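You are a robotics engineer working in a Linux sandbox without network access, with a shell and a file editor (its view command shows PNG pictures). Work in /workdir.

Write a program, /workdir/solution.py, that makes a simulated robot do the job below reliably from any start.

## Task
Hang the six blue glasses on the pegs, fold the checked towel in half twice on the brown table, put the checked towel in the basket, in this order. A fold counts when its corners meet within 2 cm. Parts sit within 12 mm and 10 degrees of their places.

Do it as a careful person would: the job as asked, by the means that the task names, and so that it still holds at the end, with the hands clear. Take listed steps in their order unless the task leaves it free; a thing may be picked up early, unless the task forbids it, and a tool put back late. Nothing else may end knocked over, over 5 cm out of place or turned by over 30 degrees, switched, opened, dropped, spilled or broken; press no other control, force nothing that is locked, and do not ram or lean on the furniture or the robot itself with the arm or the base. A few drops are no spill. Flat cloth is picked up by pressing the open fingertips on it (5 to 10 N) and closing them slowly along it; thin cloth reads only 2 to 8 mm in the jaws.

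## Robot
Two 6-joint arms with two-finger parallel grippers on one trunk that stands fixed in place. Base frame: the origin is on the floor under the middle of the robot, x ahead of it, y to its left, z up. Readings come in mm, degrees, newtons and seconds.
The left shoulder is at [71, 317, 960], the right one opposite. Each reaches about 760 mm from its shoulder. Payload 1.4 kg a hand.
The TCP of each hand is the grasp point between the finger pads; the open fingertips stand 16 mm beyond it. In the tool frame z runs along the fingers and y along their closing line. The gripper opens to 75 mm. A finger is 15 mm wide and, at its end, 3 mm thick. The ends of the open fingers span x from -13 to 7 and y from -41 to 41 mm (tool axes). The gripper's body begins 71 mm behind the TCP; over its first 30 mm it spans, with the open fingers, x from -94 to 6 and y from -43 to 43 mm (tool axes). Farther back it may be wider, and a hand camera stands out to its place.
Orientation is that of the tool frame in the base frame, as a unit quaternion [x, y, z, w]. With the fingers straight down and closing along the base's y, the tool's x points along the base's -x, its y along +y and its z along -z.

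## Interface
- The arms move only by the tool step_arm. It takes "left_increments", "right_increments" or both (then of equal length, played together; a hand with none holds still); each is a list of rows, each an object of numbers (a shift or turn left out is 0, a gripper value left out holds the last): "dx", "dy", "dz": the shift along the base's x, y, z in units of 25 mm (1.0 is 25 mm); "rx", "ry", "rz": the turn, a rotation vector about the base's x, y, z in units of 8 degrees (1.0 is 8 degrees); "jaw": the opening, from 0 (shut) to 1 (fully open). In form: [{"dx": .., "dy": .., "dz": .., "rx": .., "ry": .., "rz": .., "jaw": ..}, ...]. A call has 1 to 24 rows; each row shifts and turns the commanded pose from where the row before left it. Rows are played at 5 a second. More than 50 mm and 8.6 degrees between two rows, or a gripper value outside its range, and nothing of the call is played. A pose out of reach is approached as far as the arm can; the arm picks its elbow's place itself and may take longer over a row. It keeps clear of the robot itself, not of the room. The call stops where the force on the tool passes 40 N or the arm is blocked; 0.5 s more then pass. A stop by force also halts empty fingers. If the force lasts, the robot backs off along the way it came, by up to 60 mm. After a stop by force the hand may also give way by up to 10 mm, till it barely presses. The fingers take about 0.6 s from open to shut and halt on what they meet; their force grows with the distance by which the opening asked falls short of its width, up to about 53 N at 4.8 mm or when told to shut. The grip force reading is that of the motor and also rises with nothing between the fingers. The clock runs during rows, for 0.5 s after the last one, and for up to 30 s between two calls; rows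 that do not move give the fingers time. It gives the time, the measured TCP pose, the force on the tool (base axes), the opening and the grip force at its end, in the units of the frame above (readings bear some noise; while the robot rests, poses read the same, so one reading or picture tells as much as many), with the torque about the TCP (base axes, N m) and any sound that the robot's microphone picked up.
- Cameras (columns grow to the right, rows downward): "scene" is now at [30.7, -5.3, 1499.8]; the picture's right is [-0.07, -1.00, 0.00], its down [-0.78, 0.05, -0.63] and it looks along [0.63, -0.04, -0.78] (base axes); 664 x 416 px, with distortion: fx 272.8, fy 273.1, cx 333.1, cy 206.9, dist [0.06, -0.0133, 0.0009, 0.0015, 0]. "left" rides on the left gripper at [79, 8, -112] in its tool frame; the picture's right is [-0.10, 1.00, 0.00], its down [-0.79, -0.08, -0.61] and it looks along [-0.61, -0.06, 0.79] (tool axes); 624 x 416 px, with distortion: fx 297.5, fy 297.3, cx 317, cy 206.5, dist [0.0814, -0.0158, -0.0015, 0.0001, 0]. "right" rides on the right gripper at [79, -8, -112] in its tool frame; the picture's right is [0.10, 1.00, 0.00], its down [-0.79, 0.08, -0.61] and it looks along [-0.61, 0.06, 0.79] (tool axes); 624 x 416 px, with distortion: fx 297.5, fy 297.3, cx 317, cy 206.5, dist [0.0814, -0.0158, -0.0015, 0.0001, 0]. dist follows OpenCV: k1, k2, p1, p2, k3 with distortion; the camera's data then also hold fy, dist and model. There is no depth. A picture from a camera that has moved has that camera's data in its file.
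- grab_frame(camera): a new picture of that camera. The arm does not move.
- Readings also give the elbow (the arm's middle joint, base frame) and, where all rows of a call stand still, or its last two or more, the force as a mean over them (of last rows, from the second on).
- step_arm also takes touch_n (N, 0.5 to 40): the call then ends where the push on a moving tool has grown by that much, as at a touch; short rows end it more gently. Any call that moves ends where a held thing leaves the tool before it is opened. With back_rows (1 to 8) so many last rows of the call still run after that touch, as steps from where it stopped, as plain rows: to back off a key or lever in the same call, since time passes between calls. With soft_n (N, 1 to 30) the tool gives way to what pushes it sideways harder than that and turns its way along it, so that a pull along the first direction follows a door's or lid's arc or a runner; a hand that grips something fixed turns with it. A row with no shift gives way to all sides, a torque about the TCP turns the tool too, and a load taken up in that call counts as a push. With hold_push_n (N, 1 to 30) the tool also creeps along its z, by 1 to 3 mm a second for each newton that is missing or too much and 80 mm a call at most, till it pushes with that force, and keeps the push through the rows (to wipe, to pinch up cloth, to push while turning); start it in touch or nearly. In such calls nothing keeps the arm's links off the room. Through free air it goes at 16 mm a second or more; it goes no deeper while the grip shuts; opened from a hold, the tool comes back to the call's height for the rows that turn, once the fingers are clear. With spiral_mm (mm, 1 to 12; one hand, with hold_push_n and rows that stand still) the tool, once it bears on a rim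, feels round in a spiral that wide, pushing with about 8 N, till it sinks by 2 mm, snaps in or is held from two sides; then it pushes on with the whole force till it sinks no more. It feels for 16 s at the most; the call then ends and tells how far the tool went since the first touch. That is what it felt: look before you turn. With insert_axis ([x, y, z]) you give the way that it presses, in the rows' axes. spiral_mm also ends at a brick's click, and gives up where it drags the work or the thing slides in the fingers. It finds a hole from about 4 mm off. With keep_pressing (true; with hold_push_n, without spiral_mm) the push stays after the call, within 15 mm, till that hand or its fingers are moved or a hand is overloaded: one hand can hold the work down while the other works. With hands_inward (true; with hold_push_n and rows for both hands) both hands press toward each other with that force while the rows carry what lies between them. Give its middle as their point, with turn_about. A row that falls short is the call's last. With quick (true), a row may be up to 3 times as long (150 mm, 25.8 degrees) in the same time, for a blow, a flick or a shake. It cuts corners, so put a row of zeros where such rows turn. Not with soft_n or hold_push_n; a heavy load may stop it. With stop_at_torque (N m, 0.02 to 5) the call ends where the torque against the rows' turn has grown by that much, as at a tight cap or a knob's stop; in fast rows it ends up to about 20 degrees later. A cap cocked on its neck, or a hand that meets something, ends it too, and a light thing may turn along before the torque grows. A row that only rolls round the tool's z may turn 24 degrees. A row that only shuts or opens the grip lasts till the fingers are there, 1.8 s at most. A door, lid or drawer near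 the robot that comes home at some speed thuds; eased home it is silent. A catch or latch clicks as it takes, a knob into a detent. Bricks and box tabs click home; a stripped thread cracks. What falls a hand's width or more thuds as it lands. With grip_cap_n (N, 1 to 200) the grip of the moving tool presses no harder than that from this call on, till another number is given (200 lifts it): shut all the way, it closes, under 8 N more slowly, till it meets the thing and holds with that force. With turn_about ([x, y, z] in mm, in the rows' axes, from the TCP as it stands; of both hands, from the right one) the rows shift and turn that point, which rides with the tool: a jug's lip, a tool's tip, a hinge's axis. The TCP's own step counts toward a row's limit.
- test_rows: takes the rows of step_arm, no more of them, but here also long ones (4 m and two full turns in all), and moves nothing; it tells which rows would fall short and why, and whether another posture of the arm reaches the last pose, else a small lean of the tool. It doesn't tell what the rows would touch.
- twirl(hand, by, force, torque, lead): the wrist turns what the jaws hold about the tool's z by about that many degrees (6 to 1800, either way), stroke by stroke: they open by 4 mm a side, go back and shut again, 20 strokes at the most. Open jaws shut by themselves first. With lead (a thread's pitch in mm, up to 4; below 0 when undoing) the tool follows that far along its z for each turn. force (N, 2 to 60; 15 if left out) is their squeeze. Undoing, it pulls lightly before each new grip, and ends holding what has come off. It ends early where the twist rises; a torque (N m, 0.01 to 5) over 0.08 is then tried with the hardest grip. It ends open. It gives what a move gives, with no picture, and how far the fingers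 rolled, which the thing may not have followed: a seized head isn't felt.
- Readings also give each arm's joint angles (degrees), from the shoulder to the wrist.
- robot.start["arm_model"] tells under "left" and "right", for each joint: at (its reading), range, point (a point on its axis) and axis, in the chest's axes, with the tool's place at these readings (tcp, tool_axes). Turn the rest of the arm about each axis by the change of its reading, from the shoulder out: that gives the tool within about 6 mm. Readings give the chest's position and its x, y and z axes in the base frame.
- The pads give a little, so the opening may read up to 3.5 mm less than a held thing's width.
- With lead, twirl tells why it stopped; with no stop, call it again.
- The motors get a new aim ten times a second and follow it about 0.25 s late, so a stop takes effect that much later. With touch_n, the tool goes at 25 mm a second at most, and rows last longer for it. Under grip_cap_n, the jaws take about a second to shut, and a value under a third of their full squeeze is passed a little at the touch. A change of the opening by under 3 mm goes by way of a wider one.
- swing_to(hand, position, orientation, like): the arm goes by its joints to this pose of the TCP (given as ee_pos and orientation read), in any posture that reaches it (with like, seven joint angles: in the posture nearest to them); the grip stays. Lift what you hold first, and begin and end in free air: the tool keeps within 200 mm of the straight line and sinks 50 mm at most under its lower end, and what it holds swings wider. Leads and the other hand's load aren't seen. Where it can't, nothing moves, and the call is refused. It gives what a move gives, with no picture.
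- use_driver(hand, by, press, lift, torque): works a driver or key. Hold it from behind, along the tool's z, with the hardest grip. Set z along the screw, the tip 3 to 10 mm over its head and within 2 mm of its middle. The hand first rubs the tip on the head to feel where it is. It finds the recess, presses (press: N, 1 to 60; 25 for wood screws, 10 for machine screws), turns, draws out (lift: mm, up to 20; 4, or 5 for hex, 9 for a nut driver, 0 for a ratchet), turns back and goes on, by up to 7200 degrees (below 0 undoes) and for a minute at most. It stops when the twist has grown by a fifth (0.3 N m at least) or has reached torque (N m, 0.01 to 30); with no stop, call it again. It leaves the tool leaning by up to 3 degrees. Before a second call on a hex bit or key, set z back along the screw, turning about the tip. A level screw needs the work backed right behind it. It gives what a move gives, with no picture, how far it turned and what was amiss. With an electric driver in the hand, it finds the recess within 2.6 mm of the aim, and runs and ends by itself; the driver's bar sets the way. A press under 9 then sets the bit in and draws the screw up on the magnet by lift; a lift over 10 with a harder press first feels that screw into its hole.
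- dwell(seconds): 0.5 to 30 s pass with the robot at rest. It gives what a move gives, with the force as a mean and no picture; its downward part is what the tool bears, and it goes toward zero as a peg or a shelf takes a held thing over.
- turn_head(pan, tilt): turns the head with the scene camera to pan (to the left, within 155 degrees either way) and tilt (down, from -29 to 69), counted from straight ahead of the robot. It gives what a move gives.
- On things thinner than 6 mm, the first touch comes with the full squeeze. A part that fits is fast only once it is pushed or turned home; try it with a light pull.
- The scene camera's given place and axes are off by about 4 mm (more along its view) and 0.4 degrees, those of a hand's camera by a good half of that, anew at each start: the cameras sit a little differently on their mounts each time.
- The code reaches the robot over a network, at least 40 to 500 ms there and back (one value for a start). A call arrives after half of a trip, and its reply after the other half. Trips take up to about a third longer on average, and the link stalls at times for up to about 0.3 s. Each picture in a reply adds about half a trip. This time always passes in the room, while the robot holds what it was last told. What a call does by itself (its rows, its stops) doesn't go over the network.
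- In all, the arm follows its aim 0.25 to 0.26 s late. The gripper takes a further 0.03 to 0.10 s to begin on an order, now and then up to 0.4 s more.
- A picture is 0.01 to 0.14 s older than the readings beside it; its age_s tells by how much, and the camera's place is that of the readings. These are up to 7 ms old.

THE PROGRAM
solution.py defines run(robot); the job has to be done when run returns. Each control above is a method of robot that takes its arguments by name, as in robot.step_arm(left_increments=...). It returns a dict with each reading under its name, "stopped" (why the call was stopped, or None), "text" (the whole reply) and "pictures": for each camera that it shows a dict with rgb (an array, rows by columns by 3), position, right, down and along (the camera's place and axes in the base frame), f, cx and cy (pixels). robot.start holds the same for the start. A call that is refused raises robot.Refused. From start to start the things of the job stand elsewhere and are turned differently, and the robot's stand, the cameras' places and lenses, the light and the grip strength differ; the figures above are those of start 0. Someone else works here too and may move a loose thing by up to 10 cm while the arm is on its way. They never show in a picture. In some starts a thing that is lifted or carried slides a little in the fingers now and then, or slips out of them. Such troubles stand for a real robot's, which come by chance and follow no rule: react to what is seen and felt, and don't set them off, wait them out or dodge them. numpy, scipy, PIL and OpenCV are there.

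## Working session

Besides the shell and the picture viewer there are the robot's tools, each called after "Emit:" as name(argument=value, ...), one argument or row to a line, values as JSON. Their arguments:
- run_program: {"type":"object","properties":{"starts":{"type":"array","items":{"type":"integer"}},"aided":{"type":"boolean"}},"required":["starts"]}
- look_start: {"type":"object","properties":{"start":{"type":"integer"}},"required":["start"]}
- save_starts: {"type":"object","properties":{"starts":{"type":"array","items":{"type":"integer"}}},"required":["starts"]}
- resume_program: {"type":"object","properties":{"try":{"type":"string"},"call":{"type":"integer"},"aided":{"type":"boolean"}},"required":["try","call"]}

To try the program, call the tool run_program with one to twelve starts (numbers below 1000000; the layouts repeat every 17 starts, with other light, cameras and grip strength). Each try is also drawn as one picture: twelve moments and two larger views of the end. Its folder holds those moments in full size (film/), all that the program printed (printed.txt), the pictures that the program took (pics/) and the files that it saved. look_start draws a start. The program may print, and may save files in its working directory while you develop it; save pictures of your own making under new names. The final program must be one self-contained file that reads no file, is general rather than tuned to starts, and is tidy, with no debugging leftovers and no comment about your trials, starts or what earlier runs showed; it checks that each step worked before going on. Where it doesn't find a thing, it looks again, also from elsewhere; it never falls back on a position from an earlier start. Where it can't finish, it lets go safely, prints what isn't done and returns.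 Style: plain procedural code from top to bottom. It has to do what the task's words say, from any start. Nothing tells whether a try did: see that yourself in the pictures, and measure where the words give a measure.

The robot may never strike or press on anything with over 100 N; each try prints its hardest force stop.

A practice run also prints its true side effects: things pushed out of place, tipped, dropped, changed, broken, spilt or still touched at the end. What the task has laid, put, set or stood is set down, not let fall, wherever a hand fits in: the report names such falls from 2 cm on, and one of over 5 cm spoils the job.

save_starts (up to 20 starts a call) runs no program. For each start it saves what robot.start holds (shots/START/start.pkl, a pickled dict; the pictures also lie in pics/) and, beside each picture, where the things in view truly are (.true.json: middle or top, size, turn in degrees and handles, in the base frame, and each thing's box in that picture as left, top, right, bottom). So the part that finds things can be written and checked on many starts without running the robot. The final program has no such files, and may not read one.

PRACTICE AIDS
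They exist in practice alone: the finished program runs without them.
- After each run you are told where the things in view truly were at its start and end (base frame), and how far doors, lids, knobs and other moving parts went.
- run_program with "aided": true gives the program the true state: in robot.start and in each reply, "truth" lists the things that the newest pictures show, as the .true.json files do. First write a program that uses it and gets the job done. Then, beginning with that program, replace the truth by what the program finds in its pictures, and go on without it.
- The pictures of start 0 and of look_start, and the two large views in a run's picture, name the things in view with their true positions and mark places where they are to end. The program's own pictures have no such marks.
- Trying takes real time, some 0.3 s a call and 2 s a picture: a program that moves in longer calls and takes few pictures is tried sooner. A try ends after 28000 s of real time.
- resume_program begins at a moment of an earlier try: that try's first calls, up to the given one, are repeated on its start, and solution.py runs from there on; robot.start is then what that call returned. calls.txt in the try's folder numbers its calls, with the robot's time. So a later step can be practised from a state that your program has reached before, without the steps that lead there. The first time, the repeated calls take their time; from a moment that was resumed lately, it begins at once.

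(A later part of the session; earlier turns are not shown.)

```bash
cd /workdir/dev; cat parts/p4_towel_see.py; cat parts/z_dbg.py
```

```text
# ---------------------------------------------------------------- seeing the towel and what stands round it

LONG, SHORT = 376.0, 280.0                                  # the open towel
CHECK = 36.0                                                # the period of its pattern
BASKET, TRAY = (130.0, 140.0, 50.0), (90.0, 130.0, 10.0)    # half length, half width, height


def rim(place, size, z):
    """Points round a box that stands at (x, y, turn), at the height z."""
    steps = np.linspace(-1, 1, 21)
    ring = [(a, b, 0) for a in steps for b in steps if max(abs(a), abs(b)) == 1]
    return at(place, z) + (np.array(ring) * size) @ turn([0, 0, place[2]]).T


def box(place, size):
    return np.vstack([rim(place, size, TABLE), rim(place, size, TABLE + size[2])])


def find_box(view, layer, size, around, half):
    """The place (x, y, turn) of the box that shows in a layer, and its share of agreement."""
    layer = (layer * ~robot_mask(view)).astype(np.float32)
    grid = plan_grid(around, half, 5.0)
    cover = cv2.blur(from_above(view, layer, grid, TABLE + size[2] / 2), (int(size[1] / 2.8), int(size[0] / 2.8)))
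    xy = grid[np.unravel_index(cover.argmax(), cover.shape)]
    fits = [fit(view, layer, lambda x: [box(x, size)], np.r_[xy, angle], (25, 25, 15)) for angle in (0, 30, -30)]
    return max(fits, key=lambda found: layer[paint(view, [box(found[0], size)]) > 0].sum())


def find_basket(view):
    u, v, light = view["u"], view["v"], view["light"][..., 1]
    straw = np.clip(np.minimum.reduce([0.28 - u, -0.24 - v, u - v - 0.34]) / 0.06, -1, 1)
    straw = np.where(light > 0.5, straw, np.minimum(straw, 0))
    place, share = find_box(view, straw, BASKET, (480, -300), 330)
    dbg("basket", place, share)  #DBG
    if share < 0.4:
        raise Miss("the basket is not to be seen")
    return place


def find_tray(view):
    u, v = view["u"], view["v"]
    white = np.clip(np.minimum(0.2 - u, 0.5 - (u - v)) / 0.08, -1, 1)
    white[paint(view, [solid(foot, GLASS) for foot in pegs(bot.stands[-1])]) > 0] = 0
    place, share = find_box(view, white, TRAY, bot.tray_seen, 190)
    dbg("tray", place, share)  #DBG
    return place


def find_edge(view):
    """The x of the table's near edge."""
    grid = plan_grid((500, 50), 450, 3.0)[:, 50:250]
    known = from_above(view, robot_mask(view), grid, outside=1.0) < 0.01
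    lit = (np.hypot(view["u"] - 0.4, view["v"] + 0.44) < 0.12) & (view["light"][..., 0] > 0.72)
    share = ((from_above(view, lit, grid) > 0.5) & known).sum(1) / np.maximum(known.sum(1), 40)
    return grid[np.argmax(ndi.minimum_filter1d(share, 15, origin=-7) > 0.2), 0, 0]


def choose_site(view):
    """The roomiest place for the open towel: the middle of its near hem, and its heading."""
    if bot.tray is None:
        bot.edge, bot.tray = find_edge(view), find_tray(view)
    bot.basket = find_basket(view)
    things = np.vstack([box(bot.tray, TRAY), stand_solids(bot.stands[-1])[0],
                        box(bot.basket, np.add(BASKET, 12))])[:, :2]
    sites, near = [], max(bot.edge + 36, 320)
    for y, yaw in itertools.product(range(-150, 250, 5), range(-8, 9, 2)):
        hem = np.array([near + LONG / 2 * abs(toward(yaw)[1]), y])
        local = (things - hem) @ np.c_[toward(yaw), toward(yaw + 90)]
        gap = (np.abs(local - (SHORT / 2, 0)) - (SHORT / 2, LONG / 2)).max(axis=1).min()
        sites.append((min(gap, 18) + min(gap, 50) / 5 - 1.2 * abs(yaw) - abs(y) / 20, hem, yaw, gap))
    _, hem, yaw, gap = max(sites, key=lambda site: site[0])
    bot.site = SimpleNamespace(hem=hem, yaw=yaw, out=toward(yaw), left=toward(yaw + 90))
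    dbg("site", bot.edge, hem, yaw, gap)  #DBG


def on_site(out, left=0.0):
    return bot.site.hem + bot.site.out * out + bot.site.left * left


def towel_map(view, centre, half, cell, z=TABLE + 2):
    """The towel seen from above: its grid, its mask and the cells where it cannot be told."""
    grid = plan_grid(centre, half, cell)
    u, v = view["u"], view["v"]
    things = [box(bot.tray, TRAY)] + stand_solids(bot.stands[-1]) + [solid(foot, GLASS) for foot in pegs(bot.stands[-1])]
    hidden = from_above(view, robot_mask(view), grid, z, outside=1.0) > 0.01
    hidden |= grown(from_above(view, paint(view, things), grid, z) > 0.5, 7 / cell) | (grid[..., 0] < bot.edge + 2)
    other = (v - u > 0.25) & (v > 0.05)
    yellow = u - v - np.interp(view["light"][..., 1], (0.8, 1.05), (0.58, 0.36))
    cloth = np.maximum.reduce([(v + 0.22) * 2, -yellow, u - 0.6])
    cloth = (from_above(view, np.where(other, -0.3, np.clip(cloth, -0.3, 0.3)), grid, z, -1.0) > 0) & ~hidden
    red = (from_above(view, (u > 0.24) & ((v > -0.19) | (u > 0.55)) & (u + v > 0.1), grid, z) > 0.5) & ~hidden
    pale = (from_above(view, (u < 0.12) & (yellow < -0.06) & ~other, grid, z) > 0.5) & ~hidden
    red &= ~grown(shrunk(red, 24 / cell), 32 / cell) & grown(pale, 16 / cell)
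    cloth = shrunk(grown(cloth & grown(red, 48 / cell), 3 / cell), 3 / cell)
    cloth = grown(shrunk(ndi.binary_fill_holes(cloth), 2 / cell), 2 / cell)
    dye = from_above(view, u - np.log(view["light"][..., 1] + 0.05), grid, z)
    return SimpleNamespace(grid=grid, cell=cell, mask=biggest(cloth, red), unknown=hidden, dye=dye)


def outline(towel):
    """The towel's outline in steps of 1 mm, and where it is truly seen."""
    contours = cv2.findContours(towel.mask.astype(np.uint8), cv2.RETR_EXTERNAL, cv2.CHAIN_APPROX_NONE)[0]
    if not contours or len(contours[0]) * towel.cell < 80:
        return np.zeros((0, 2)), np.zeros(0, bool)
    cells = contours[0][:, 0, ::-1]
    doubtful = grown(np.pad(towel.unknown[1:-1, 1:-1], 1, constant_values=True), 4 / towel.cell)
    line = ndi.gaussian_filter1d(map_point(towel.grid, cells), 1.5 / towel.cell, axis=0, mode="wrap")
    along = np.r_[0, np.cumsum(np.linalg.norm(np.diff(line, axis=0), axis=1))]
    steps = np.arange(along[-1])
    return (np.array([np.interp(steps, along, column) for column in line.T]).T,
            np.interp(steps, along, doubtful[tuple(cells.T)]) == 0)


def fit_line(points):
    """A point and the direction of the line through points, and how far they stray from it."""
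    middle = points.mean(0)
    _, spread, axes = np.linalg.svd(points - middle, full_matrices=False)
    return middle, axes[0] * np.sign(axes[0] @ (points[-1] - points[0])), spread[1] / len(points) ** 0.5


def tips(towel, span=40):
    """The pointed places of the towel's outline."""
    line, seen = outline(towel)
    if len(line) < 3 * span:
        return []
    before, after = np.roll(line, span // 2, 0) - line, np.roll(line, -span // 2, 0) - line
    turning = np.sign(cv2.contourArea(line.astype(np.float32), True))
    opening = (turning * (np.arctan2(*before.T[::-1]) - np.arctan2(*after.T[::-1]))) % (2 * np.pi)
    found = []
    for i in np.flatnonzero((opening == ndi.minimum_filter1d(opening, span, mode="wrap")) & (opening < 2.6)):
        if not seen.take(range(i - span * 3 // 4, i + span * 3 // 4), mode="wrap").all():
            continue
        (a, da, stray_a), (b, db, stray_b) = (
            fit_line(line.take(i + way * np.arange(7, span), 0, mode="wrap")) for way in (-1, 1))
        angle = np.degrees(np.arccos(np.clip(da @ db, -1, 1)))
        tip = SimpleNamespace(at=line[i], inward=unit(unit(a - line[i]) + unit(b - line[i])), angle=angle,
                              edges=(da, db), stray=max(stray_a, stray_b), blunt=20.0)
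        if 25 < angle < 150:
            meeting = a + da * np.linalg.solve(np.c_[da, -db], b - a)[0]
            tip.blunt = dist(meeting, line[i])
            if tip.blunt < 8:
                tip.at = meeting
        found.append(tip)
    return found


def corner_near(towel, point, inward, within=30):
    """The square corner of the outline that lies near point, or None."""
    found = [tip.at for tip in tips(towel) if dist(tip.at, point) < within and tip.inward @ unit(inward) > 0.85
             and abs(tip.angle - 90) < 16 and tip.blunt < 7]
    return min(found, key=lambda corner: dist(corner, point), default=None)


def on_map(towel, layer, points):
    return ndi.map_coordinates(layer, np.moveaxis((points - towel.grid[0, 0]) / towel.cell, -1, 0), order=1, mode="nearest")


def frame_of(towel):
    """The least rectangle round the towel, and the share of the open towel's area that it covers."""
    cells = np.argwhere(towel.mask).astype(np.float32)
    if len(cells) * towel.cell ** 2 < 3000:
        raise Miss("the towel is not to be seen")
    corners = map_point(towel.grid, cv2.boxPoints(cv2.minAreaRect(cells)))
    short, long = sorted((corners[1] - corners[0], corners[2] - corners[1]), key=np.linalg.norm)
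    frame = SimpleNamespace(middle=corners.mean(0), long=np.linalg.norm(long), short=np.linalg.norm(short),
                            along=unit(long) * (1 if long[1] > 0 else -1), corners=corners,
                            area=len(cells) * towel.cell ** 2 / (LONG * SHORT))
    frame.across = np.array([frame.along[1], -frame.along[0]])
    frame.filled = frame.area * LONG * SHORT / (frame.long * frame.short)
    return frame

# ---- development only
import time, pickle
np.set_printoptions(precision=1, suppress=True, linewidth=200)
DBG=SimpleNamespace(log=[],t0=time.time(),calls=0,file=None,truth={},echo=False,pics=0)
def dbg(*a):
    s=' '.join(str(np.round(x,2) if isinstance(x,float) else x) for x in a)
    if DBG.echo: print(s)
    if DBG.file: DBG.file.write(s+'\n'); DBG.file.flush()
def dbg_call(targets):
    r=bot.now
    extra=[l[:150] for l in r['text'].split('\n') if 'reach' in l or 'sound' in l or 'heard' in l or 'thud' in l or 'clear' in l]
    s=f"   [{DBG.calls}] t={r['clock']} real={time.time()-DBG.t0:.0f} {r['stopped'] or ''} {' '.join(extra)}"
    for h in targets:
        p,R=where(h); a=bot.arm[h]
        s+=f" {h[0]}:{p} off{p-a.aim[0]} rot{turn_between(a.aim[1],R)} held{a.sent+DROOP-joints(h)} F{r[h+'_contact_force']} w{r[h+'_width']}/{r[h+'_finger_force']}"
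    dbg(s)
def truth(name): return DBG.truth.get(name)
def dbg_save(name,img): cv2.imwrite(f'dbg_{DBG.calls:03d}_{name}.png',img)
class Proxy:
    def __init__(s,r):
        s.r=r; s.start=r.start; s.Refused=r.Refused; s.keep('start',{},r.start)
    def keep(s,name,kw,r):
        gl=[t for t in r.get('truth') or [] if t['name']=='blue glass']
        for t in r.get('truth') or []: DBG.truth[t['name']]=t
        if gl: DBG.truth['glasses']=gl
        rec={k:v for k,v in r.items() if k not in('pictures','text')}
        rec['pictures']={c:dict(p,rgb=cv2.imencode('.png',p['rgb'])[1]) for c,p in (r.get('pictures') or {}).items()}
        cal={h:(a.errors.copy(),a.side.copy(),a.sent.copy(),a.goal.copy()) for h,a in bot.arm.items()} if hasattr(bot,'arm') else None
        DBG.log.append(dict(call=DBG.calls,name=name,kw=kw,r=rec,cal=cal,head=getattr(bot,'head_error',None)))
    def __getattr__(s,name):
        def f(**kw):
            r=getattr(s.r,name)(**kw); DBG.calls+=1; s.keep(name,kw,r)
            if name=='grab_frame':
                t=[t for t in r.get('truth') or [] if t['name']=='checked towel']
                dbg(f"   [{DBG.calls}] look {kw['camera']}",*([np.array(t[0]['own_corners']).astype(int).tolist(),t[0]['lies_open'],t[0]['top_z']] if t else []))
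            return r
        return f
def dbg_mark(name,**extra):
    keep={k:v for k,v in vars(bot).items() if k not in('robot','views','first_scene')}
    pickle.dump((DBG.calls,keep,DBG.truth,extra),open(f'mark_{name}.pkl','wb')); dbg('MARK',name,'call',DBG.calls)
def dbg_resume(robot,run,name):
    DBG.calls,keep,DBG.truth,extra=pickle.load(open(f'/workdir/runs/{run}/mark_{name}.pkl','rb'))
    vars(bot).update(keep); bot.robot=robot; return extra
_run=run
def run(robot):
    DBG.file=open('log.txt','w'); DBG.t0=time.time()
    try: _run(Proxy(robot))
    except Exception as e:
        import traceback; dbg('CRASH',traceback.format_exc()); print('CRASH',repr(e)[:100])
    finally:
        dbg('END real',time.time()-DBG.t0); pickle.dump(DBG.log,open('log.pkl','wb'))
```

```bash
cd /workdir/dev; cat parts/p5_towel_hold.py
```

```text
# ---------------------------------------------------------------- taking hold of the towel

PRESS = 7.0                                     # newtons on the fingertips while they pinch
OPENING = 40.0                                  # of the fingers before a pinch
FINGER_MIDDLE = np.array([-6.0, 0.0, 0.0])      # middle of the fingers' ends, from the fingertips
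SIDES = {"left": 1, "right": -1}


def see_towel():
    """The towel in a new picture of the scene camera, with the hands out of the way."""
    park()
    view = look("scene")
    choose_site(view)
    return towel_map(view, on_site(150), 345, 1.5)


def finger_room(pose, opening):
    """The gap between a hand and the hung glasses, the basket's wall or the table."""
    posts = [(*foot[:2], 28, PLATE + 95) for foot in pegs(bot.stands[-1])]
    posts += [(x, y, 3, z) for x, y, z in rim(bot.basket, BASKET, TABLE + BASKET[2])]
    return hand_gap(pose, opening, posts)


def finger_pose(point, z, R):
    return at(point, z) - R @ FINGER_MIDDLE * (1, 1, 0), R


def backed(pose):
    return pose[0] - 90 * pose[1][:, 2], pose[1]


def can_pinch(hand, point, R, opening):
    pose = finger_pose(point, TABLE, R)
    return reaches(hand, pose) and reaches(hand, backed(pose)) and finger_room(pose, opening) > 0


def pinch_ways(hand, point, closing, opening=OPENING, askew=90):
    """Ways to pinch at point, as (cost, axes); the jaws should close along the given line."""
    ways = []
    for angle in range(0, 360, 15):
        azimuth = heading(closing) - 90 + angle
        yaw = wrap(azimuth - bearing(hand, point))
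        if abs(yaw) > 112 or abs(wrap(angle, 180)) > askew:
            continue
        for tilts in ((0, 5, 10, 15, -8, -15), (22, 30), (38, 45, 50)):
            tilt = next((tilt for tilt in tilts if can_pinch(hand, point, tool(azimuth, tilt), opening)), None)
            if tilt is not None:
                cost = (wrap(angle, 180) / 50) ** 2 + (tilt / 45) ** 2 + (yaw / 130) ** 2
                ways.append((cost, tool(azimuth, tilt)))
    return sorted(ways, key=lambda way: way[0])


def pairs_of_poses(points, ways):
    """Poses of both hands at their points that keep the arms clear of each other, cheapest first."""
    for two in sorted(itertools.product(*ways.values()), key=lambda two: two[0][0] + two[1][0])[:150]:
        poses = {hand: finger_pose(points[hand], TABLE, R) for hand, (_, R) in zip(ways, two)}
        if clearance(poses) > 22 and clearance({hand: backed(pose) for hand, pose in poses.items()}) > 20:
            yield poses


def move_through(*stages, **options):
    travel({hand: [stage[hand] for stage in stages] for hand in stages[0]}, **options)


def lifted(poses, by):
    return {hand: raised(pose, by) for hand, pose in poses.items()}


def aims(hands):
    return {hand: bot.arm[hand].aim for hand in hands}


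def hover_over(poses, opening=OPENING, half=130):
    """Bring the open hands over their poses on the table, and look."""
    routes = {}
    for hand, pose in poses.items():
        p, R = backed(pose)
        routes[hand] = [leaned(hand, at(p, 890), R) if bot.arm[hand].aim[0][2] > 880 else (p, R), (p, R)]
    travel(routes, step=44, jaws={hand: opening for hand in poses}, rest=2)
    return {hand: towel_map(look(hand), p[:2], half, 1.0) for hand, (p, R) in poses.items()}


def slide_jaws(shifts, opening, press, rows=8):
    """Open or close the fingers while the hands shift along the table."""
    shares = np.r_[np.arange(1, rows + 1) / rows, 1]
    paths = {}
    for hand, (p, R) in aims(shifts).items():
        paths[hand] = [(p + at(shifts[hand], 0) * share, R @ turn([0, 0, 0.1 * (row % 2)]))
                       for row, share in enumerate(shares)]
    follow(paths, push={hand: -UP * press for hand in shifts},
           jaws={hand: np.clip(width(hand) + (opening - width(hand)) * shares, 0, FULL_JAW) for hand in shifts})


def bear_down(poses, press):
    move_through(lifted(poses, 45), lifted(poses, 16), step=20, rest=2)
    settle(poses, within=3.5, tries=1)
    move_through(poses, step=6)
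    follow({hand: [pose] * 3 for hand, pose in poses.items()}, push={hand: -UP * press for hand in poses})


def pinch(poses, shifts=None, press=PRESS):
    """Press the open fingertips on the cloth, close them slowly and lift it a little."""
    bear_down(poses, press)
    for hand in poses: bot.spy and look(hand)  #DBG
    slide_jaws(shifts or {hand: np.zeros(2) for hand in poses}, 0, press)
    follow({hand: [raised(pose, by) for by in (0, 0, 3, 8, 16, 24, 24)] for hand, pose in aims(poses).items()})
    for hand in poses: bot.spy and look(hand)  #DBG
    dbg("PINCH", {hand: width(hand) for hand in poses})  #DBG
    if not all(map(holds, poses)):
        raise Miss("the fingers did not catch the towel")


def holds(hand):
    return 0.5 < width(hand) < 25


def withdraw(hands):
    """Take the open fingers up off the cloth."""
    move_through(lifted(aims(hands), 36), {hand: leaned(hand, *raised(pose, 90)) for hand, pose in aims(hands).items()},
                 step=18)


def let_go(hands, opening=40):
    set_jaws({hand: opening for hand in hands}, rows=4)
    withdraw(hands)


def abreast(out, height, span, axes):
    """Poses of the hands side by side, span apart, over the site; no nearer than the arms can fold."""
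    for more in (0, 20, 40, 60, 80):
        poses = {hand: leaned(hand, *finger_pose(on_site(out + more, SIDES[hand] * span / 2), TABLE + height, R))
                 for hand, R in axes.items()}
        if out + more > 40 or all(reaches(hand, pose) for hand, pose in poses.items()):
            break
    return poses


# ---------------------------------------------------------------- spreading the towel

RUN_UP = 75.0                   # how far a towel is dragged while it is laid out, which rolls out tucked hems
HANG, HANG_OUT = 360.0, 50.0    # how high and how far out on the site the towel hangs freely


def place_near(towel, point, across):
    """Where to pinch near a point of the outline; the fingers close across the edge, or along a narrow tip."""
    near = towel.mask & (np.linalg.norm(towel.grid - point, axis=2) < 55)
    inward = unit(towel.grid[near].mean(0) - point)
    angle = 360 * near.sum() * towel.cell ** 2 / (np.pi * 55 ** 2)
    return SimpleNamespace(at=point + inward * np.interp(angle, (90, 150), (40, 28)), depth=7, on_hem=True,
                           inward=across if angle > 70 and inward @ across > 0.5 else inward)


def edge_pairs(towel):
    """The ends of the towel's straightest edges. The edge that trailed when it was laid is a hem, and comes first."""
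    frame, line = frame_of(towel), outline(towel)[0]
    lengthwise = abs(frame.along @ bot.site.out) > 0.85 and frame.long > 315 and frame.filled > 0.83
    angles = np.arange(-180, 180, 3)
    depths = toward(bot.site.yaw + angles).T @ line.T
    merits = np.exp((depths.min(1)[:, None] - depths) / 25).sum(1)
    merits *= np.maximum(1 - ((np.abs(angles) - 90 * lengthwise) / 100) ** 2, 0.1)
    best = np.flatnonzero(merits == ndi.maximum_filter1d(merits, 17, mode="wrap"))
    smooth = line[[all(dist(point, hold) > bot.keep_off for hold in bot.bunched) for point in line]]
    for angle in angles[best[np.argsort(-merits[best])]]:
        across, along = toward(bot.site.yaw + angle), toward(bot.site.yaw + angle + 90)
        for points in (smooth, line) if len(smooth) else (line,):
            a, b = (points[(points @ (side * along - across)).argmax()] for side in (1, -1))
            if dist(a, b) > 185:
                yield [place_near(towel, point, across) for point in (a, b)]
                break


def outer_places(towel):
    """The tips and the outermost places of the outline."""
    line = outline(towel)[0]
    found = [(tip.at, tip.inward, tip.angle < 100) for tip in tips(towel)]
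    for angle in heading(frame_of(towel).along) + np.array([0, 180, 45, 135, 225, 315, 90, 270]):
        point = line[(line @ toward(angle)).argmax()]
        if all(dist(point, other[0]) > 25 for other in found):
            found.append((point, -toward(angle), False))
    return [SimpleNamespace(at=point + inward * (36 if pointed else 16), inward=inward, on_hem=False, edge=point,
                            depth=4 if pointed else -2) for point, inward, pointed in found]


def outer_pairs(towel):
    pairs = [pair for pair in itertools.combinations(outer_places(towel), 2) if dist(pair[0].at, pair[1].at) > 120]
    return sorted(pairs, key=lambda pair: -dist(pair[0].edge, pair[1].edge))[:5]


def pinch_shifts(places, poses):
    """How the hands shift while they pinch a hem, so that the part of it between them stays put."""
    shifts = {}
    for hand, (_, R) in poses.items():
        closing, toward_other = unit(R[:2, 1]), unit(sum(place.at - places[hand].at for place in places.values()))
        shifts[hand] = closing * (closing @ toward_other) * OPENING / 2 * places[hand].on_hem
    return shifts


def plan_lift(poses, on_hem):
    """Stages that take both hands from the table to hang side by side, and the axes they carry with."""
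    def feasible(stage):
        return clearance(stage) > 18 and all(reaches(hand, pose) and finger_room(pose, 0) > 6 for hand, pose in stage.items())

    a, b = (poses[hand][0] for hand in HANDS)
    span, swing = max(dist(a, b) - 8, 0 if on_hem else 185), wrap(bot.site.yaw + 90 - heading(a - b))
    start, end = (a + b) / 2, at(on_site(HANG_OUT), TABLE + HANG)
    twists = {hand: np.clip(bearing(hand, p) + wrap(heading(R[:, 1]) - 90 - bearing(hand, p)) + swing - bot.site.yaw, -90, 90)
              for hand, (p, R) in poses.items()}
    for kept, lean in itertools.product((1, 0.5, 0), (0, 14, 28)):
        axes = {hand: turn(at(bot.site.out, 0) * -SIDES[hand] * lean) @ tool(bot.site.yaw + twists[hand] * kept, 0)
                for hand in HANDS}
        if not all(feasible(abreast(*place, span, axes)) for place in ((-RUN_UP, SHORT), (SHORT - 30, 25))):
            continue
        for rises in ((0.12, 0.35, 0.6, 0.8, 1), (0.07, 0.1, 0.2, 0.5, 1)):
            stages = []
            for share, rise in zip((0, 0.25, 0.5, 0.75, 1), rises):
                middle = start + (end - start) * (share, share, rise)
                half = at(toward(heading(a - b) + swing * share), 0) * span / 2
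                stages.append({hand: leaned(hand, middle + SIDES[hand] * half, blend(poses[hand], (end, axes[hand]), share)[1])
                               for hand in HANDS})
            if all(map(feasible, stages)):
                dbg("lift: span", span, "swing", swing, "twists", np.round(list(twists.values())), "kept", kept, "lean", lean)  #DBG
                return stages, axes
    return None


def choose_pair(towel):
    """Two places to lift the towel by, the hands' poses there and the way up; None if no pair will do."""
    pairs = list(edge_pairs(towel))[:4] if frame_of(towel).area > 0.3 else []
    for _, pair in enumerate(pairs + outer_pairs(towel)):
        pair = sorted(pair, key=lambda place: -place.at[1])
        for places in [pair, pair[::-1]] if pair[0].at[1] - pair[1].at[1] < 90 else [pair]:
            places = dict(zip(HANDS, places))
            ways = {hand: pinch_ways(hand, place.at, place.inward)[:18] for hand, place in places.items()}
            for poses in itertools.islice(pairs_of_poses({hand: place.at for hand, place in places.items()}, ways), 4):
                shifts = pinch_shifts(places, poses)
                shut = {hand: (p + at(shifts[hand], 0), R) for hand, (p, R) in poses.items()}
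                plan = clearance(shut) > 16 and plan_lift(shut, pair[0].on_hem)
                if plan:
                    dbg("chosen", _)  #DBG
                    return places, poses, plan
    return None


def choose_one(towel):
    """One place to lift the towel by, and the pose of a hand there."""
    for place in bot.dice.permutation(outer_places(towel)):
        for hand in HANDS if place.at[1] > 0 else HANDS[::-1]:
            for _, R in pinch_ways(hand, place.at, place.inward):
                return {hand: place}, {hand: finger_pose(place.at, TABLE, R)}, None
    raise Trouble("the towel is out of reach")


def pinch_middle(towel, place, closing):
    """Where to put the fingers, near the chosen place, so that both bear on the cloth."""
    cloth = towel.mask | (towel.unknown & ((towel.grid - place.at) @ place.inward > 5))
    depth = (ndi.distance_transform_edt(cloth) - ndi.distance_transform_edt(~cloth)) * towel.cell
    middles = plan_grid(place.at, 40, 2.0).reshape(-1, 2)
    offsets = middles - place.at
    cost = np.linalg.norm(offsets, axis=1) + 0.6 * offsets @ place.inward
    for side, edge in itertools.product((-1, 1), (-5, 5)):
        fingers = middles + side * closing * (OPENING / 2 + 2) + edge * np.array([closing[1], -closing[0]])
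        cost += 2 * np.maximum(place.depth - on_map(towel, depth, fingers), 0) + 2 * np.maximum(bot.edge + 14 - fingers[:, 0], 0)
    dbg("middle", place.at, middles[cost.argmin()] - place.at, "cost", cost.min())  #DBG
    if cost.min() > 90:
        raise Miss("the towel is not where it was")
    return middles[cost.argmin()]


def take_hold(places, poses):
    """Pinch the chosen places, after a look from close by."""
    for hand, towel in hover_over(poses).items():
        R = poses[hand][1]
        poses[hand] = finger_pose(pinch_middle(towel, places[hand], unit(R[:2, 1])), TABLE, R)
        dbg("TRY", hand, "askew", wrap(heading(R[:, 1]) - heading(places[hand].inward), 180), "tilt", np.degrees(np.arccos(min(1, -R[2, 2]))))  #DBG
    pinch(poses, pinch_shifts(places, poses))


def stretch(span, axes):
    """Part the hands till the towel between them is taut. Gives their span."""
    first = span
    while span < 440 and all(map(holds, HANDS)):
        gap = dist(*(pose[0] for pose in aims(HANDS).values())) - dist(where("left")[0], where("right")[0])
        dbg("stretch", span, gap)  #DBG
        if gap > 11:
            return max(span - gap - 6, first - 10)
        span += 28
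        move_through(abreast(HANG_OUT, HANG, span, axes), step=10, rest=2)
    return first


def lay_out(length, span, axes):
    """Lay the hanging towel out over the site, away from the robot, and let it go."""
    far = length - 30
    move_through(abreast(-RUN_UP, length - 8, span, axes), step=28)
    move_through(abreast(0.47 * length, 0.62 * length, span, axes), abreast(far - 25, 60, span, axes),
                 abreast(far, 22, span, axes), step=22, rest=1)
    bot.bunched = [p[:2] for p, _ in aims(axes).values()]
    let_go(axes)


def lay_out_by_one(hand):
    """Lay the towel out from side to side, toward the hand's own side."""
    p, R = bot.arm[hand].aim
    go(hand, leaned(hand, at(p, max(p[2], 900)), R), *[
        leaned(hand, at(on_site(out, SIDES[hand] * left), TABLE + height), tool(bot.site.yaw, 0))
        for out, left, height in ((40, -40, 390), (70, -130, 350), (110, 20, 200), (120, 165, 24))], step=26, rest=1)
    let_go([hand])


def recover():
    """After a miss: lay down what a hand still holds, and clear the table."""
    try:
        carrying = [hand for hand in HANDS if holds(hand) and where(hand)[0][2] > TABLE + 60]
        for hand in carrying[:1]:
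            other = HANDS[hand == "left"]
            set_jaws({other: OPENING})
            park([other])
            lay_out_by_one(hand)
    except Miss:
        pass
    try:
        set_jaws({hand: OPENING for hand in HANDS}, rows=5)
        withdraw([hand for hand in HANDS if where(hand)[0][2] < 860] or HANDS)
    except Miss:
        pass
    park()


def spread_once(towel, by_one):
    """Lift the towel by two places, or by one, and lay it out."""
    places, poses, plan = (not by_one and choose_pair(towel)) or choose_one(towel)
    take_hold(places, poses)
    bot.bunched = []
    if not plan:
        return lay_out_by_one(*poses)
    stages, axes = plan
    move_through(*stages, step=28, rest=2)
    span = stretch(dist(*(pose[0] for pose in stages[-1].values())), axes)
    bot.spy and look("scene")  #DBG
    lay_out(SHORT + 30 * (span < 240 or not places["left"].on_hem), span, axes)
```

```bash
cd /workdir/dev; cat e10.py
```

```text
# ---- fold experiments
def pick(*options): return options[bot.dice.integers(len(options))]
def true_corners(): return np.array(truth('checked towel')['own_corners'])
def tilt_of(R): return np.degrees(np.arccos(min(1,-R[2,2])))
def score(label):
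    t=truth('checked towel')
    if t:
        c=true_corners(); d=lambda i,j:round(dist(c[i],c[j]))
        dbg('SCORE',label,'t',bot.now['clock'],'03',d(0,3),'12',d(1,2),'01',d(0,1),'32',d(3,2),'02',d(0,2),'13',d(1,3),'open',t['lies_open'],'top',t['top_z'])
def edge_line(towel,point,outward,half,within=25):
    """The straight piece of outline near point that faces outward."""
    line,seen=outline(towel); side=np.array([outward[1],-outward[0]]); loc=(line-point)@np.c_[side,outward]
    pts=line[(np.abs(loc[:,0])<half)&(np.abs(loc[:,1])<within)&seen]
    if len(pts)<half*.6: raise Miss('an edge of the towel is not to be seen')
    return fit_line(pts[np.argsort(pts@side)])
def crossing(a,b): return a[0]+a[1]*np.linalg.solve(np.c_[a[1],-b[1]],b[0]-a[0])[0]
def hem_axes(corners):
    along=unit(corners['left']-corners['right']); return along,np.array([along[1],-along[0]])
def near_corners(towel):
    f=frame_of(towel); dbg('frame',f.long,f.short,'area',f.area,'filled',f.filled,heading(f.across))
    if f.area<0.7 or abs(f.long-LONG-5)>25 or f.across[0]<0.9: return None
    line=outline(towel)[0]; out={}
    try:
        near=edge_line(towel,f.middle-f.across*f.short/2,-f.across,140,45)
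        for h in HANDS:
            side=edge_line(towel,f.middle-f.across*(f.short/2-110)+f.along*SIDES[h]*f.long/2,f.along*SIDES[h],70,45)
            c=crossing(near,side); ear=np.linalg.norm(line-c,axis=1).min(); skew=np.degrees(np.arcsin(near[1]@side[1]))
            dbg('corner',h,c,'ear',ear,'skew',skew,'stray',near[2],side[2])
            if ear<14 and abs(skew)<9 and max(near[2],side[2])<3: out[h]=c
    except Miss: return None
    if len(out)==2 and abs(dist(*out.values())-LONG)<16: return out
def spread_towel(rounds):
    for k in range(rounds):
        try:
            towel=see_towel(); score('seen')
            corners=near_corners(towel)
            if corners: return corners
            spread_once(towel,False)
        except Miss as miss:
            dbg('MISS',miss); recover()
    raise Trouble('the towel does not lie open')
def both_poses(spots,closing,opening,askew=0):
    poses=next(itertools.chain.from_iterable(pairs_of_poses(spots,{h:pinch_ways(h,spots[h],closing,opening,0) or pinch_ways(h,spots[h],closing,opening,a) for h in HANDS}) for a in (0,askew)),None)
    if not poses: raise Miss('no room')
    dbg('tilts',[round(tilt_of(R)) for _,R in poses.values()],[round(heading(R[:,1])-90) for _,R in poses.values()])
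    return poses
def fold_middles(corners):
    opening,bias=pick(30,40),pick(0,8); dbg('VARIANT fold1',opening,'bias',bias)
    along,out=hem_axes(corners); depth=20
    spots={h:corners[h]+out*SHORT/2-SIDES[h]*along*depth for h in HANDS}
    poses=both_poses(spots,out,opening,15); seen=hover_over(poses,opening,240)
    for h in HANDS:
        inward=-SIDES[h]*along
        near=edge_line(seen[h],corners[h]+inward*70,-out,45); side=edge_line(seen[h],corners[h]+out*100,-inward,75)
        c=crossing(near,side); dbg('close',h,c-corners[h],'truth',min((t[:2]-c for t in true_corners()),key=np.linalg.norm) if truth('checked towel') else None)
        spots[h]=c+side[1]*np.sign(side[1]@out)*(SHORT/2-bias)+inward*(depth-3)
    pinch({h:finger_pose(spots[h],TABLE,poses[h][1]) for h in HANDS})
    span=dist(*spots.values())-4; L=(SHORT-opening)/2
    axes={h:turn([0,0,bot.site.yaw-heading(out)])@R for h,(_,R) in poses.items()}
    go2=lambda *P,**k:move_through(*[abreast(*p,span,axes) for p in P],**k)
    move_through(lifted(aims(HANDS),50),abreast(SHORT/2,L+45,span,axes),step=20,rest=1)
    go2((170,L+15),(130,.55*L),(10,.55*L),(-10,L+30),(-30,L+15),step=20,rest=2)
    go2((70,.62*L),(150,32),(170,12),step=14,rest=2)
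    let_go(HANDS,30)
def pairs_true(f):
    """for each hand: (bottom, top) corner"""
    c=true_corners(); P=sorted(([0,3],[1,2]),key=lambda p:-c[p[0],1])
    return {h:sorted((c[i] for i in p),key=lambda q:bot.lower@[int(np.allclose(q,x)) for x in c]) for h,p in zip(HANDS,P)}
def strip_views(f):
    poses={h:leaned(h,at(f.middle+SIDES[h]*f.along*150+f.across*10,TABLE+110),tool(heading(f.across),0)) for h in HANDS}
    travel({h:[leaned(h,at(p,max(890,p[2])),R),(p,R)] if bot.arm[h].aim[0][2]>880 else [(p,R)] for h,(p,R) in poses.items()},step=44,jaws={h:0 for h in HANDS},rest=2)
    return {h:towel_map(look(h),poses[h][0][:2],200,1.0) for h in HANDS}
def nudge(f):
    P=pairs_true(f); D={h:(P[h][0]-P[h][1])[:2] for h in HANDS}; dbg('offsets',D)
    if not 7<max(map(np.linalg.norm,D.values()))<60: return False
    press,gain=pick(2,4),1.1; spots={}; shifts={}
    for h in HANDS:
        back=30 if D[h]@f.across<4 else 85
        spots[h]=P[h][1][:2]+f.across*back-SIDES[h]*f.along*28
        shifts[h]=gain*((D[h]@f.across)*f.across+(sum(D.values())@f.along/2)*f.along*(1-back/200))
    dbg('VARIANT nudge',press,shifts)
    poses=both_poses(spots,f.along,0,45); poses={h:raised(p,2) for h,p in poses.items()}
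    move_through(lifted(poses,70),step=40); bear_down(poses,press); a={h:where(h)[0] for h in HANDS}
    slide_jaws(shifts,0,press); dbg('moved',{h:where(h)[0]-a[h] for h in HANDS}); withdraw(HANDS)
    return True
def end_of(towel,point,outward,size):
    """The middle of the end of a strip near point, and the way it faces."""
    side=np.array([outward[1],-outward[0]]); end=edge_line(towel,point,outward,size/2-20,50)
    sides=[edge_line(towel,point-outward*50+k*side*size/2,k*side,32,45) for k in (-1,1)]
    c=[crossing(end,s) for s in sides]; way=unit(sum(s[1]*np.sign(s[1]@outward) for s in sides))
    dbg('end',np.mean(c,0)-point,'width',dist(*c),'turn',heading(way)-heading(outward),'stray',end[2],[round(s[2],1) for s in sides])
    return np.mean(c,0),way
def scoop(h,point,outward,size,opening,press=PRESS):
    ways=pinch_ways(h,point-outward*(opening/2-8),outward,opening,0); R=ways[0][1]; dbg('scoop tilt',tilt_of(R),'az',heading(R[:,1])-90)
    seen=hover_over({h:finger_pose(point-outward*(opening/2-8),TABLE,R)},opening,200)[h]
    point,way=end_of(seen,point,outward,size)
    pinch({h:finger_pose(point-outward*(opening/2-8),TABLE,R)},{h:-outward*opening/2},press)
    p,R1=where(h); grip=(p+R1@FINGER_MIDDLE)[:2]-point; dbg('grip',grip@np.c_[outward,[outward[1],-outward[0]]])
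    return R
def unscoop(h,outward,opening,press):
    slide_jaws({h:outward*opening/2},opening,press); bot.spy and look(h); withdraw([h]); bot.spy and look(h)
def fold_end(f,how):
    opening=pick(36,46); hold=opening-8
    can=lambda h:pinch_ways(h,f.middle+SIDES[h]*f.along*(f.long/2-opening/2+6),f.along,opening,0)
    order=HANDS[::-1] if how=='hang' or f.middle[1]<0 else HANDS
    h=next((h for h in order if can(h)),None)
    if h is None: raise Miss('no hand')
    outward=SIDES[h]*f.along; press=pick(0,0,2); dbg('VARIANT fold2',how,h,opening,'press',press)
    E=f.middle+outward*(f.long/2-3); R=scoop(h,E,outward,140,opening); L=LONG-hold
    def above(s,height,R1=None): return leaned(h,*finger_pose(E-outward*s,TABLE+height,R if R1 is None else R1))
    if how=='hang':
        go(h,above(70,100),above(130,250),above(130,L+25),above(10,L+20),step=24,rest=3); look('scene')
        go(h,above(100,.8*L),above(220,190),above(285,130),above(235,150),step=18,rest=2); look('scene')
        E,way=end_of(towel_map(look(h),E-outward*80,220,1.0),E-outward*35,outward,140)
        R=turn([0,0,heading(way)-heading(outward)])@R; outward=way
        go(h,above(150,135),above(85,85),above(hold+8,40),above(hold,22),step=14,rest=2); settle([h],within=3,tries=1)
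        go(h,above(hold,8 if not press else 3),step=6,rest=1); look(h); unscoop(h,outward,opening,press)
    else:
        go(h,above(80,70),above(140,120),above(190,135),step=16,rest=2); look('scene')
        try: E2,way=end_of(towel_map(look(h),E-outward*280,220,1.0),E-outward*LONG,-outward,140)
        except Miss: E2,way=E-outward*LONG,-outward
        E=E2-way*LONG; outward=-way; far=LONG-hold
        go(h,above(250,115),above(far-35,60),above(far,22),step=14,rest=2); settle([h],within=3,tries=1); dbg('tilt',tilt_of(bot.arm[h].aim[1]))
        go(h,above(far,9),step=6,rest=1); look(h); unscoop(h,way,opening,0)
def lay_sideways(poses,f,L):
    def above(left,height):
        return {h:leaned(h,at(p[:2]+f.along*left,TABLE+height),R) for h,(p,R) in poses.items()}
    move_through(above(0,L*.6),above(15,L+35),above(L/2+45,L+15),step=20,rest=1); look('scene')
    move_through(above(-10,.62*L),above(-L/2,38),above(-L/2-20,14),step=14,rest=2)
    for h in poses: look(h)
def fold_two(f):
    opening=36; dbg('VARIANT fold2 two')
    for order in (1,-1):
        way={h:f.across*SIDES[h]*order for h in HANDS}
        spots={h:f.middle+way[h]*(70+8-opening/2) for h in HANDS}
        W={h:pinch_ways(h,spots[h],f.across,opening,30) for h in HANDS}
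        poses=next((P for P in pairs_of_poses(spots,W) if all(clearance({h:leaned(h,at(p[:2]+f.along*l-way[h]*opening/2,TABLE+z),R) for h,(p,R) in P.items()})>12 for l,z in((135,190),(0,210),(-10,110),(-110,14),(-110,104)))),None)
        if poses: break
    else: dbg('no room for two'); return fold_end(f,pick('hang','over'))
    dbg('tilts',[round(tilt_of(R)) for _,R in poses.values()],[round(heading(R[:,1])-90) for _,R in poses.values()])
    seen=hover_over(poses,opening)
    for h in HANDS:
        e=edge_line(seen[h],f.middle+way[h]*70,way[h],50)[0]; poses[h]=finger_pose(spots[h]+way[h]*((e-f.middle)@way[h]-70),TABLE,poses[h][1])
    pinch(poses,{h:-way[h]*opening/2 for h in HANDS})
    lay_sideways(aims(HANDS),f,f.long/2-8); slide_jaws({h:way[h]*opening/2 for h in HANDS},opening,0); withdraw(HANDS); look('left')
def into_basket(towel):
    f=frame_of(towel); h='right'; opening=pick(44,56); hold=opening-8; dbg('VARIANT basket',opening,f.long,f.short,f.filled)
    along,out=(f.along,f.across) if abs(f.along[1])>0.7 else (f.across*np.sign(f.across[1]),f.along*np.sign(f.along[0]))
    half=np.abs((f.corners-f.middle)@np.c_[along,out]).max(0)
    if not pinch_ways(h,f.middle-along*(half[0]-opening/2+5),along,opening,0): raise Miss('no way')
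    R=scoop(h,f.middle-along*(half[0]-3),-along,140,opening); L=188-hold
    yaw=-90+wrap(bot.basket[2],90); way=toward(yaw); R1=turn([0,0,yaw-heading(-along)])@R
    end=bot.basket[:2]+way*(100-hold)
    def above(back,height): return leaned(h,*finger_pose(end-way*back,TABLE+height,R1))
    p=bot.arm[h].aim[0]
    go(h,leaned(h,at(p[:2]+along*30,TABLE+90),R),leaned(h,at(p[:2]+along*70,TABLE+L+85),R),above(L,L+85),step=20,rest=2); look('scene')
    go(h,above(L+15,L+22),above(.45*L,.66*L),above(15,42),above(0,16),step=14,rest=2); look(h)
    unscoop(h,way,opening,0)
def skip_glasses():
    bot.stands=[]; v=look('scene'); loose,_=glass_scene(v); P=np.array(loose)[:,:2]; _,d,_=fit_line(P)
    bot.edge,bot.tray=find_edge(v),np.r_[P.mean(0),wrap(heading(d)-90,180)]; dbg('tray',bot.tray); bot.tray_seen=bot.tray[:2]
    seen=bot.stands[-1]; azimuth=bearing('left',seen)
    go('left',leaned('left',at(seen[:2]-135*toward(azimuth),905),tool(azimuth,28)),step=44,rest=2); look('left')
def after_open(corners):
    c=true_corners(); bot.lower=(c[:,0]<np.median(c[:,0]))*1.0
    fold_middles(corners)
    towel=see_towel(); score('fold1'); f=frame_of(towel); dbg('strip',f.long,f.short,f.filled)
    if f.short>185: return
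    for _ in range(2):
        strip_views(f)
        if not nudge(f): break
    strip_views(f); dbg('offsets',{h:(p[0]-p[1])[:2] for h,p in pairs_true(f).items()})
    towel=see_towel(); score('nudged'); f=frame_of(towel); dbg_mark('folded'); after_fold(f)
def after_fold(f):
    how=pick('hang','hang','over','two')
    fold_two(f) if how=='two' else fold_end(f,how)
    towel=see_towel(); score('fold2'); dbg_mark('twice')
    if frame_of(towel).long<240: into_basket(towel); park(); look('scene'); score('basket')
def run(robot):
    connect(robot); bot.spy=False; bot.dice=np.random.default_rng(int(robot.start['pictures']['scene']['f']*10)); bot.bunched=[]
    survey(); park(); skip_glasses(); dbg_mark('glasses')
    bot.keep_off=pick(70,105); dbg('VARIANT',bot.keep_off)
    try:
        corners=spread_towel(7); dbg_mark('open',corners=corners); bot.spy=True
        after_open(corners)
    except Miss as m: dbg('MISS',m); recover()
    except Trouble as t: print(t); see_towel(); score('last')
```

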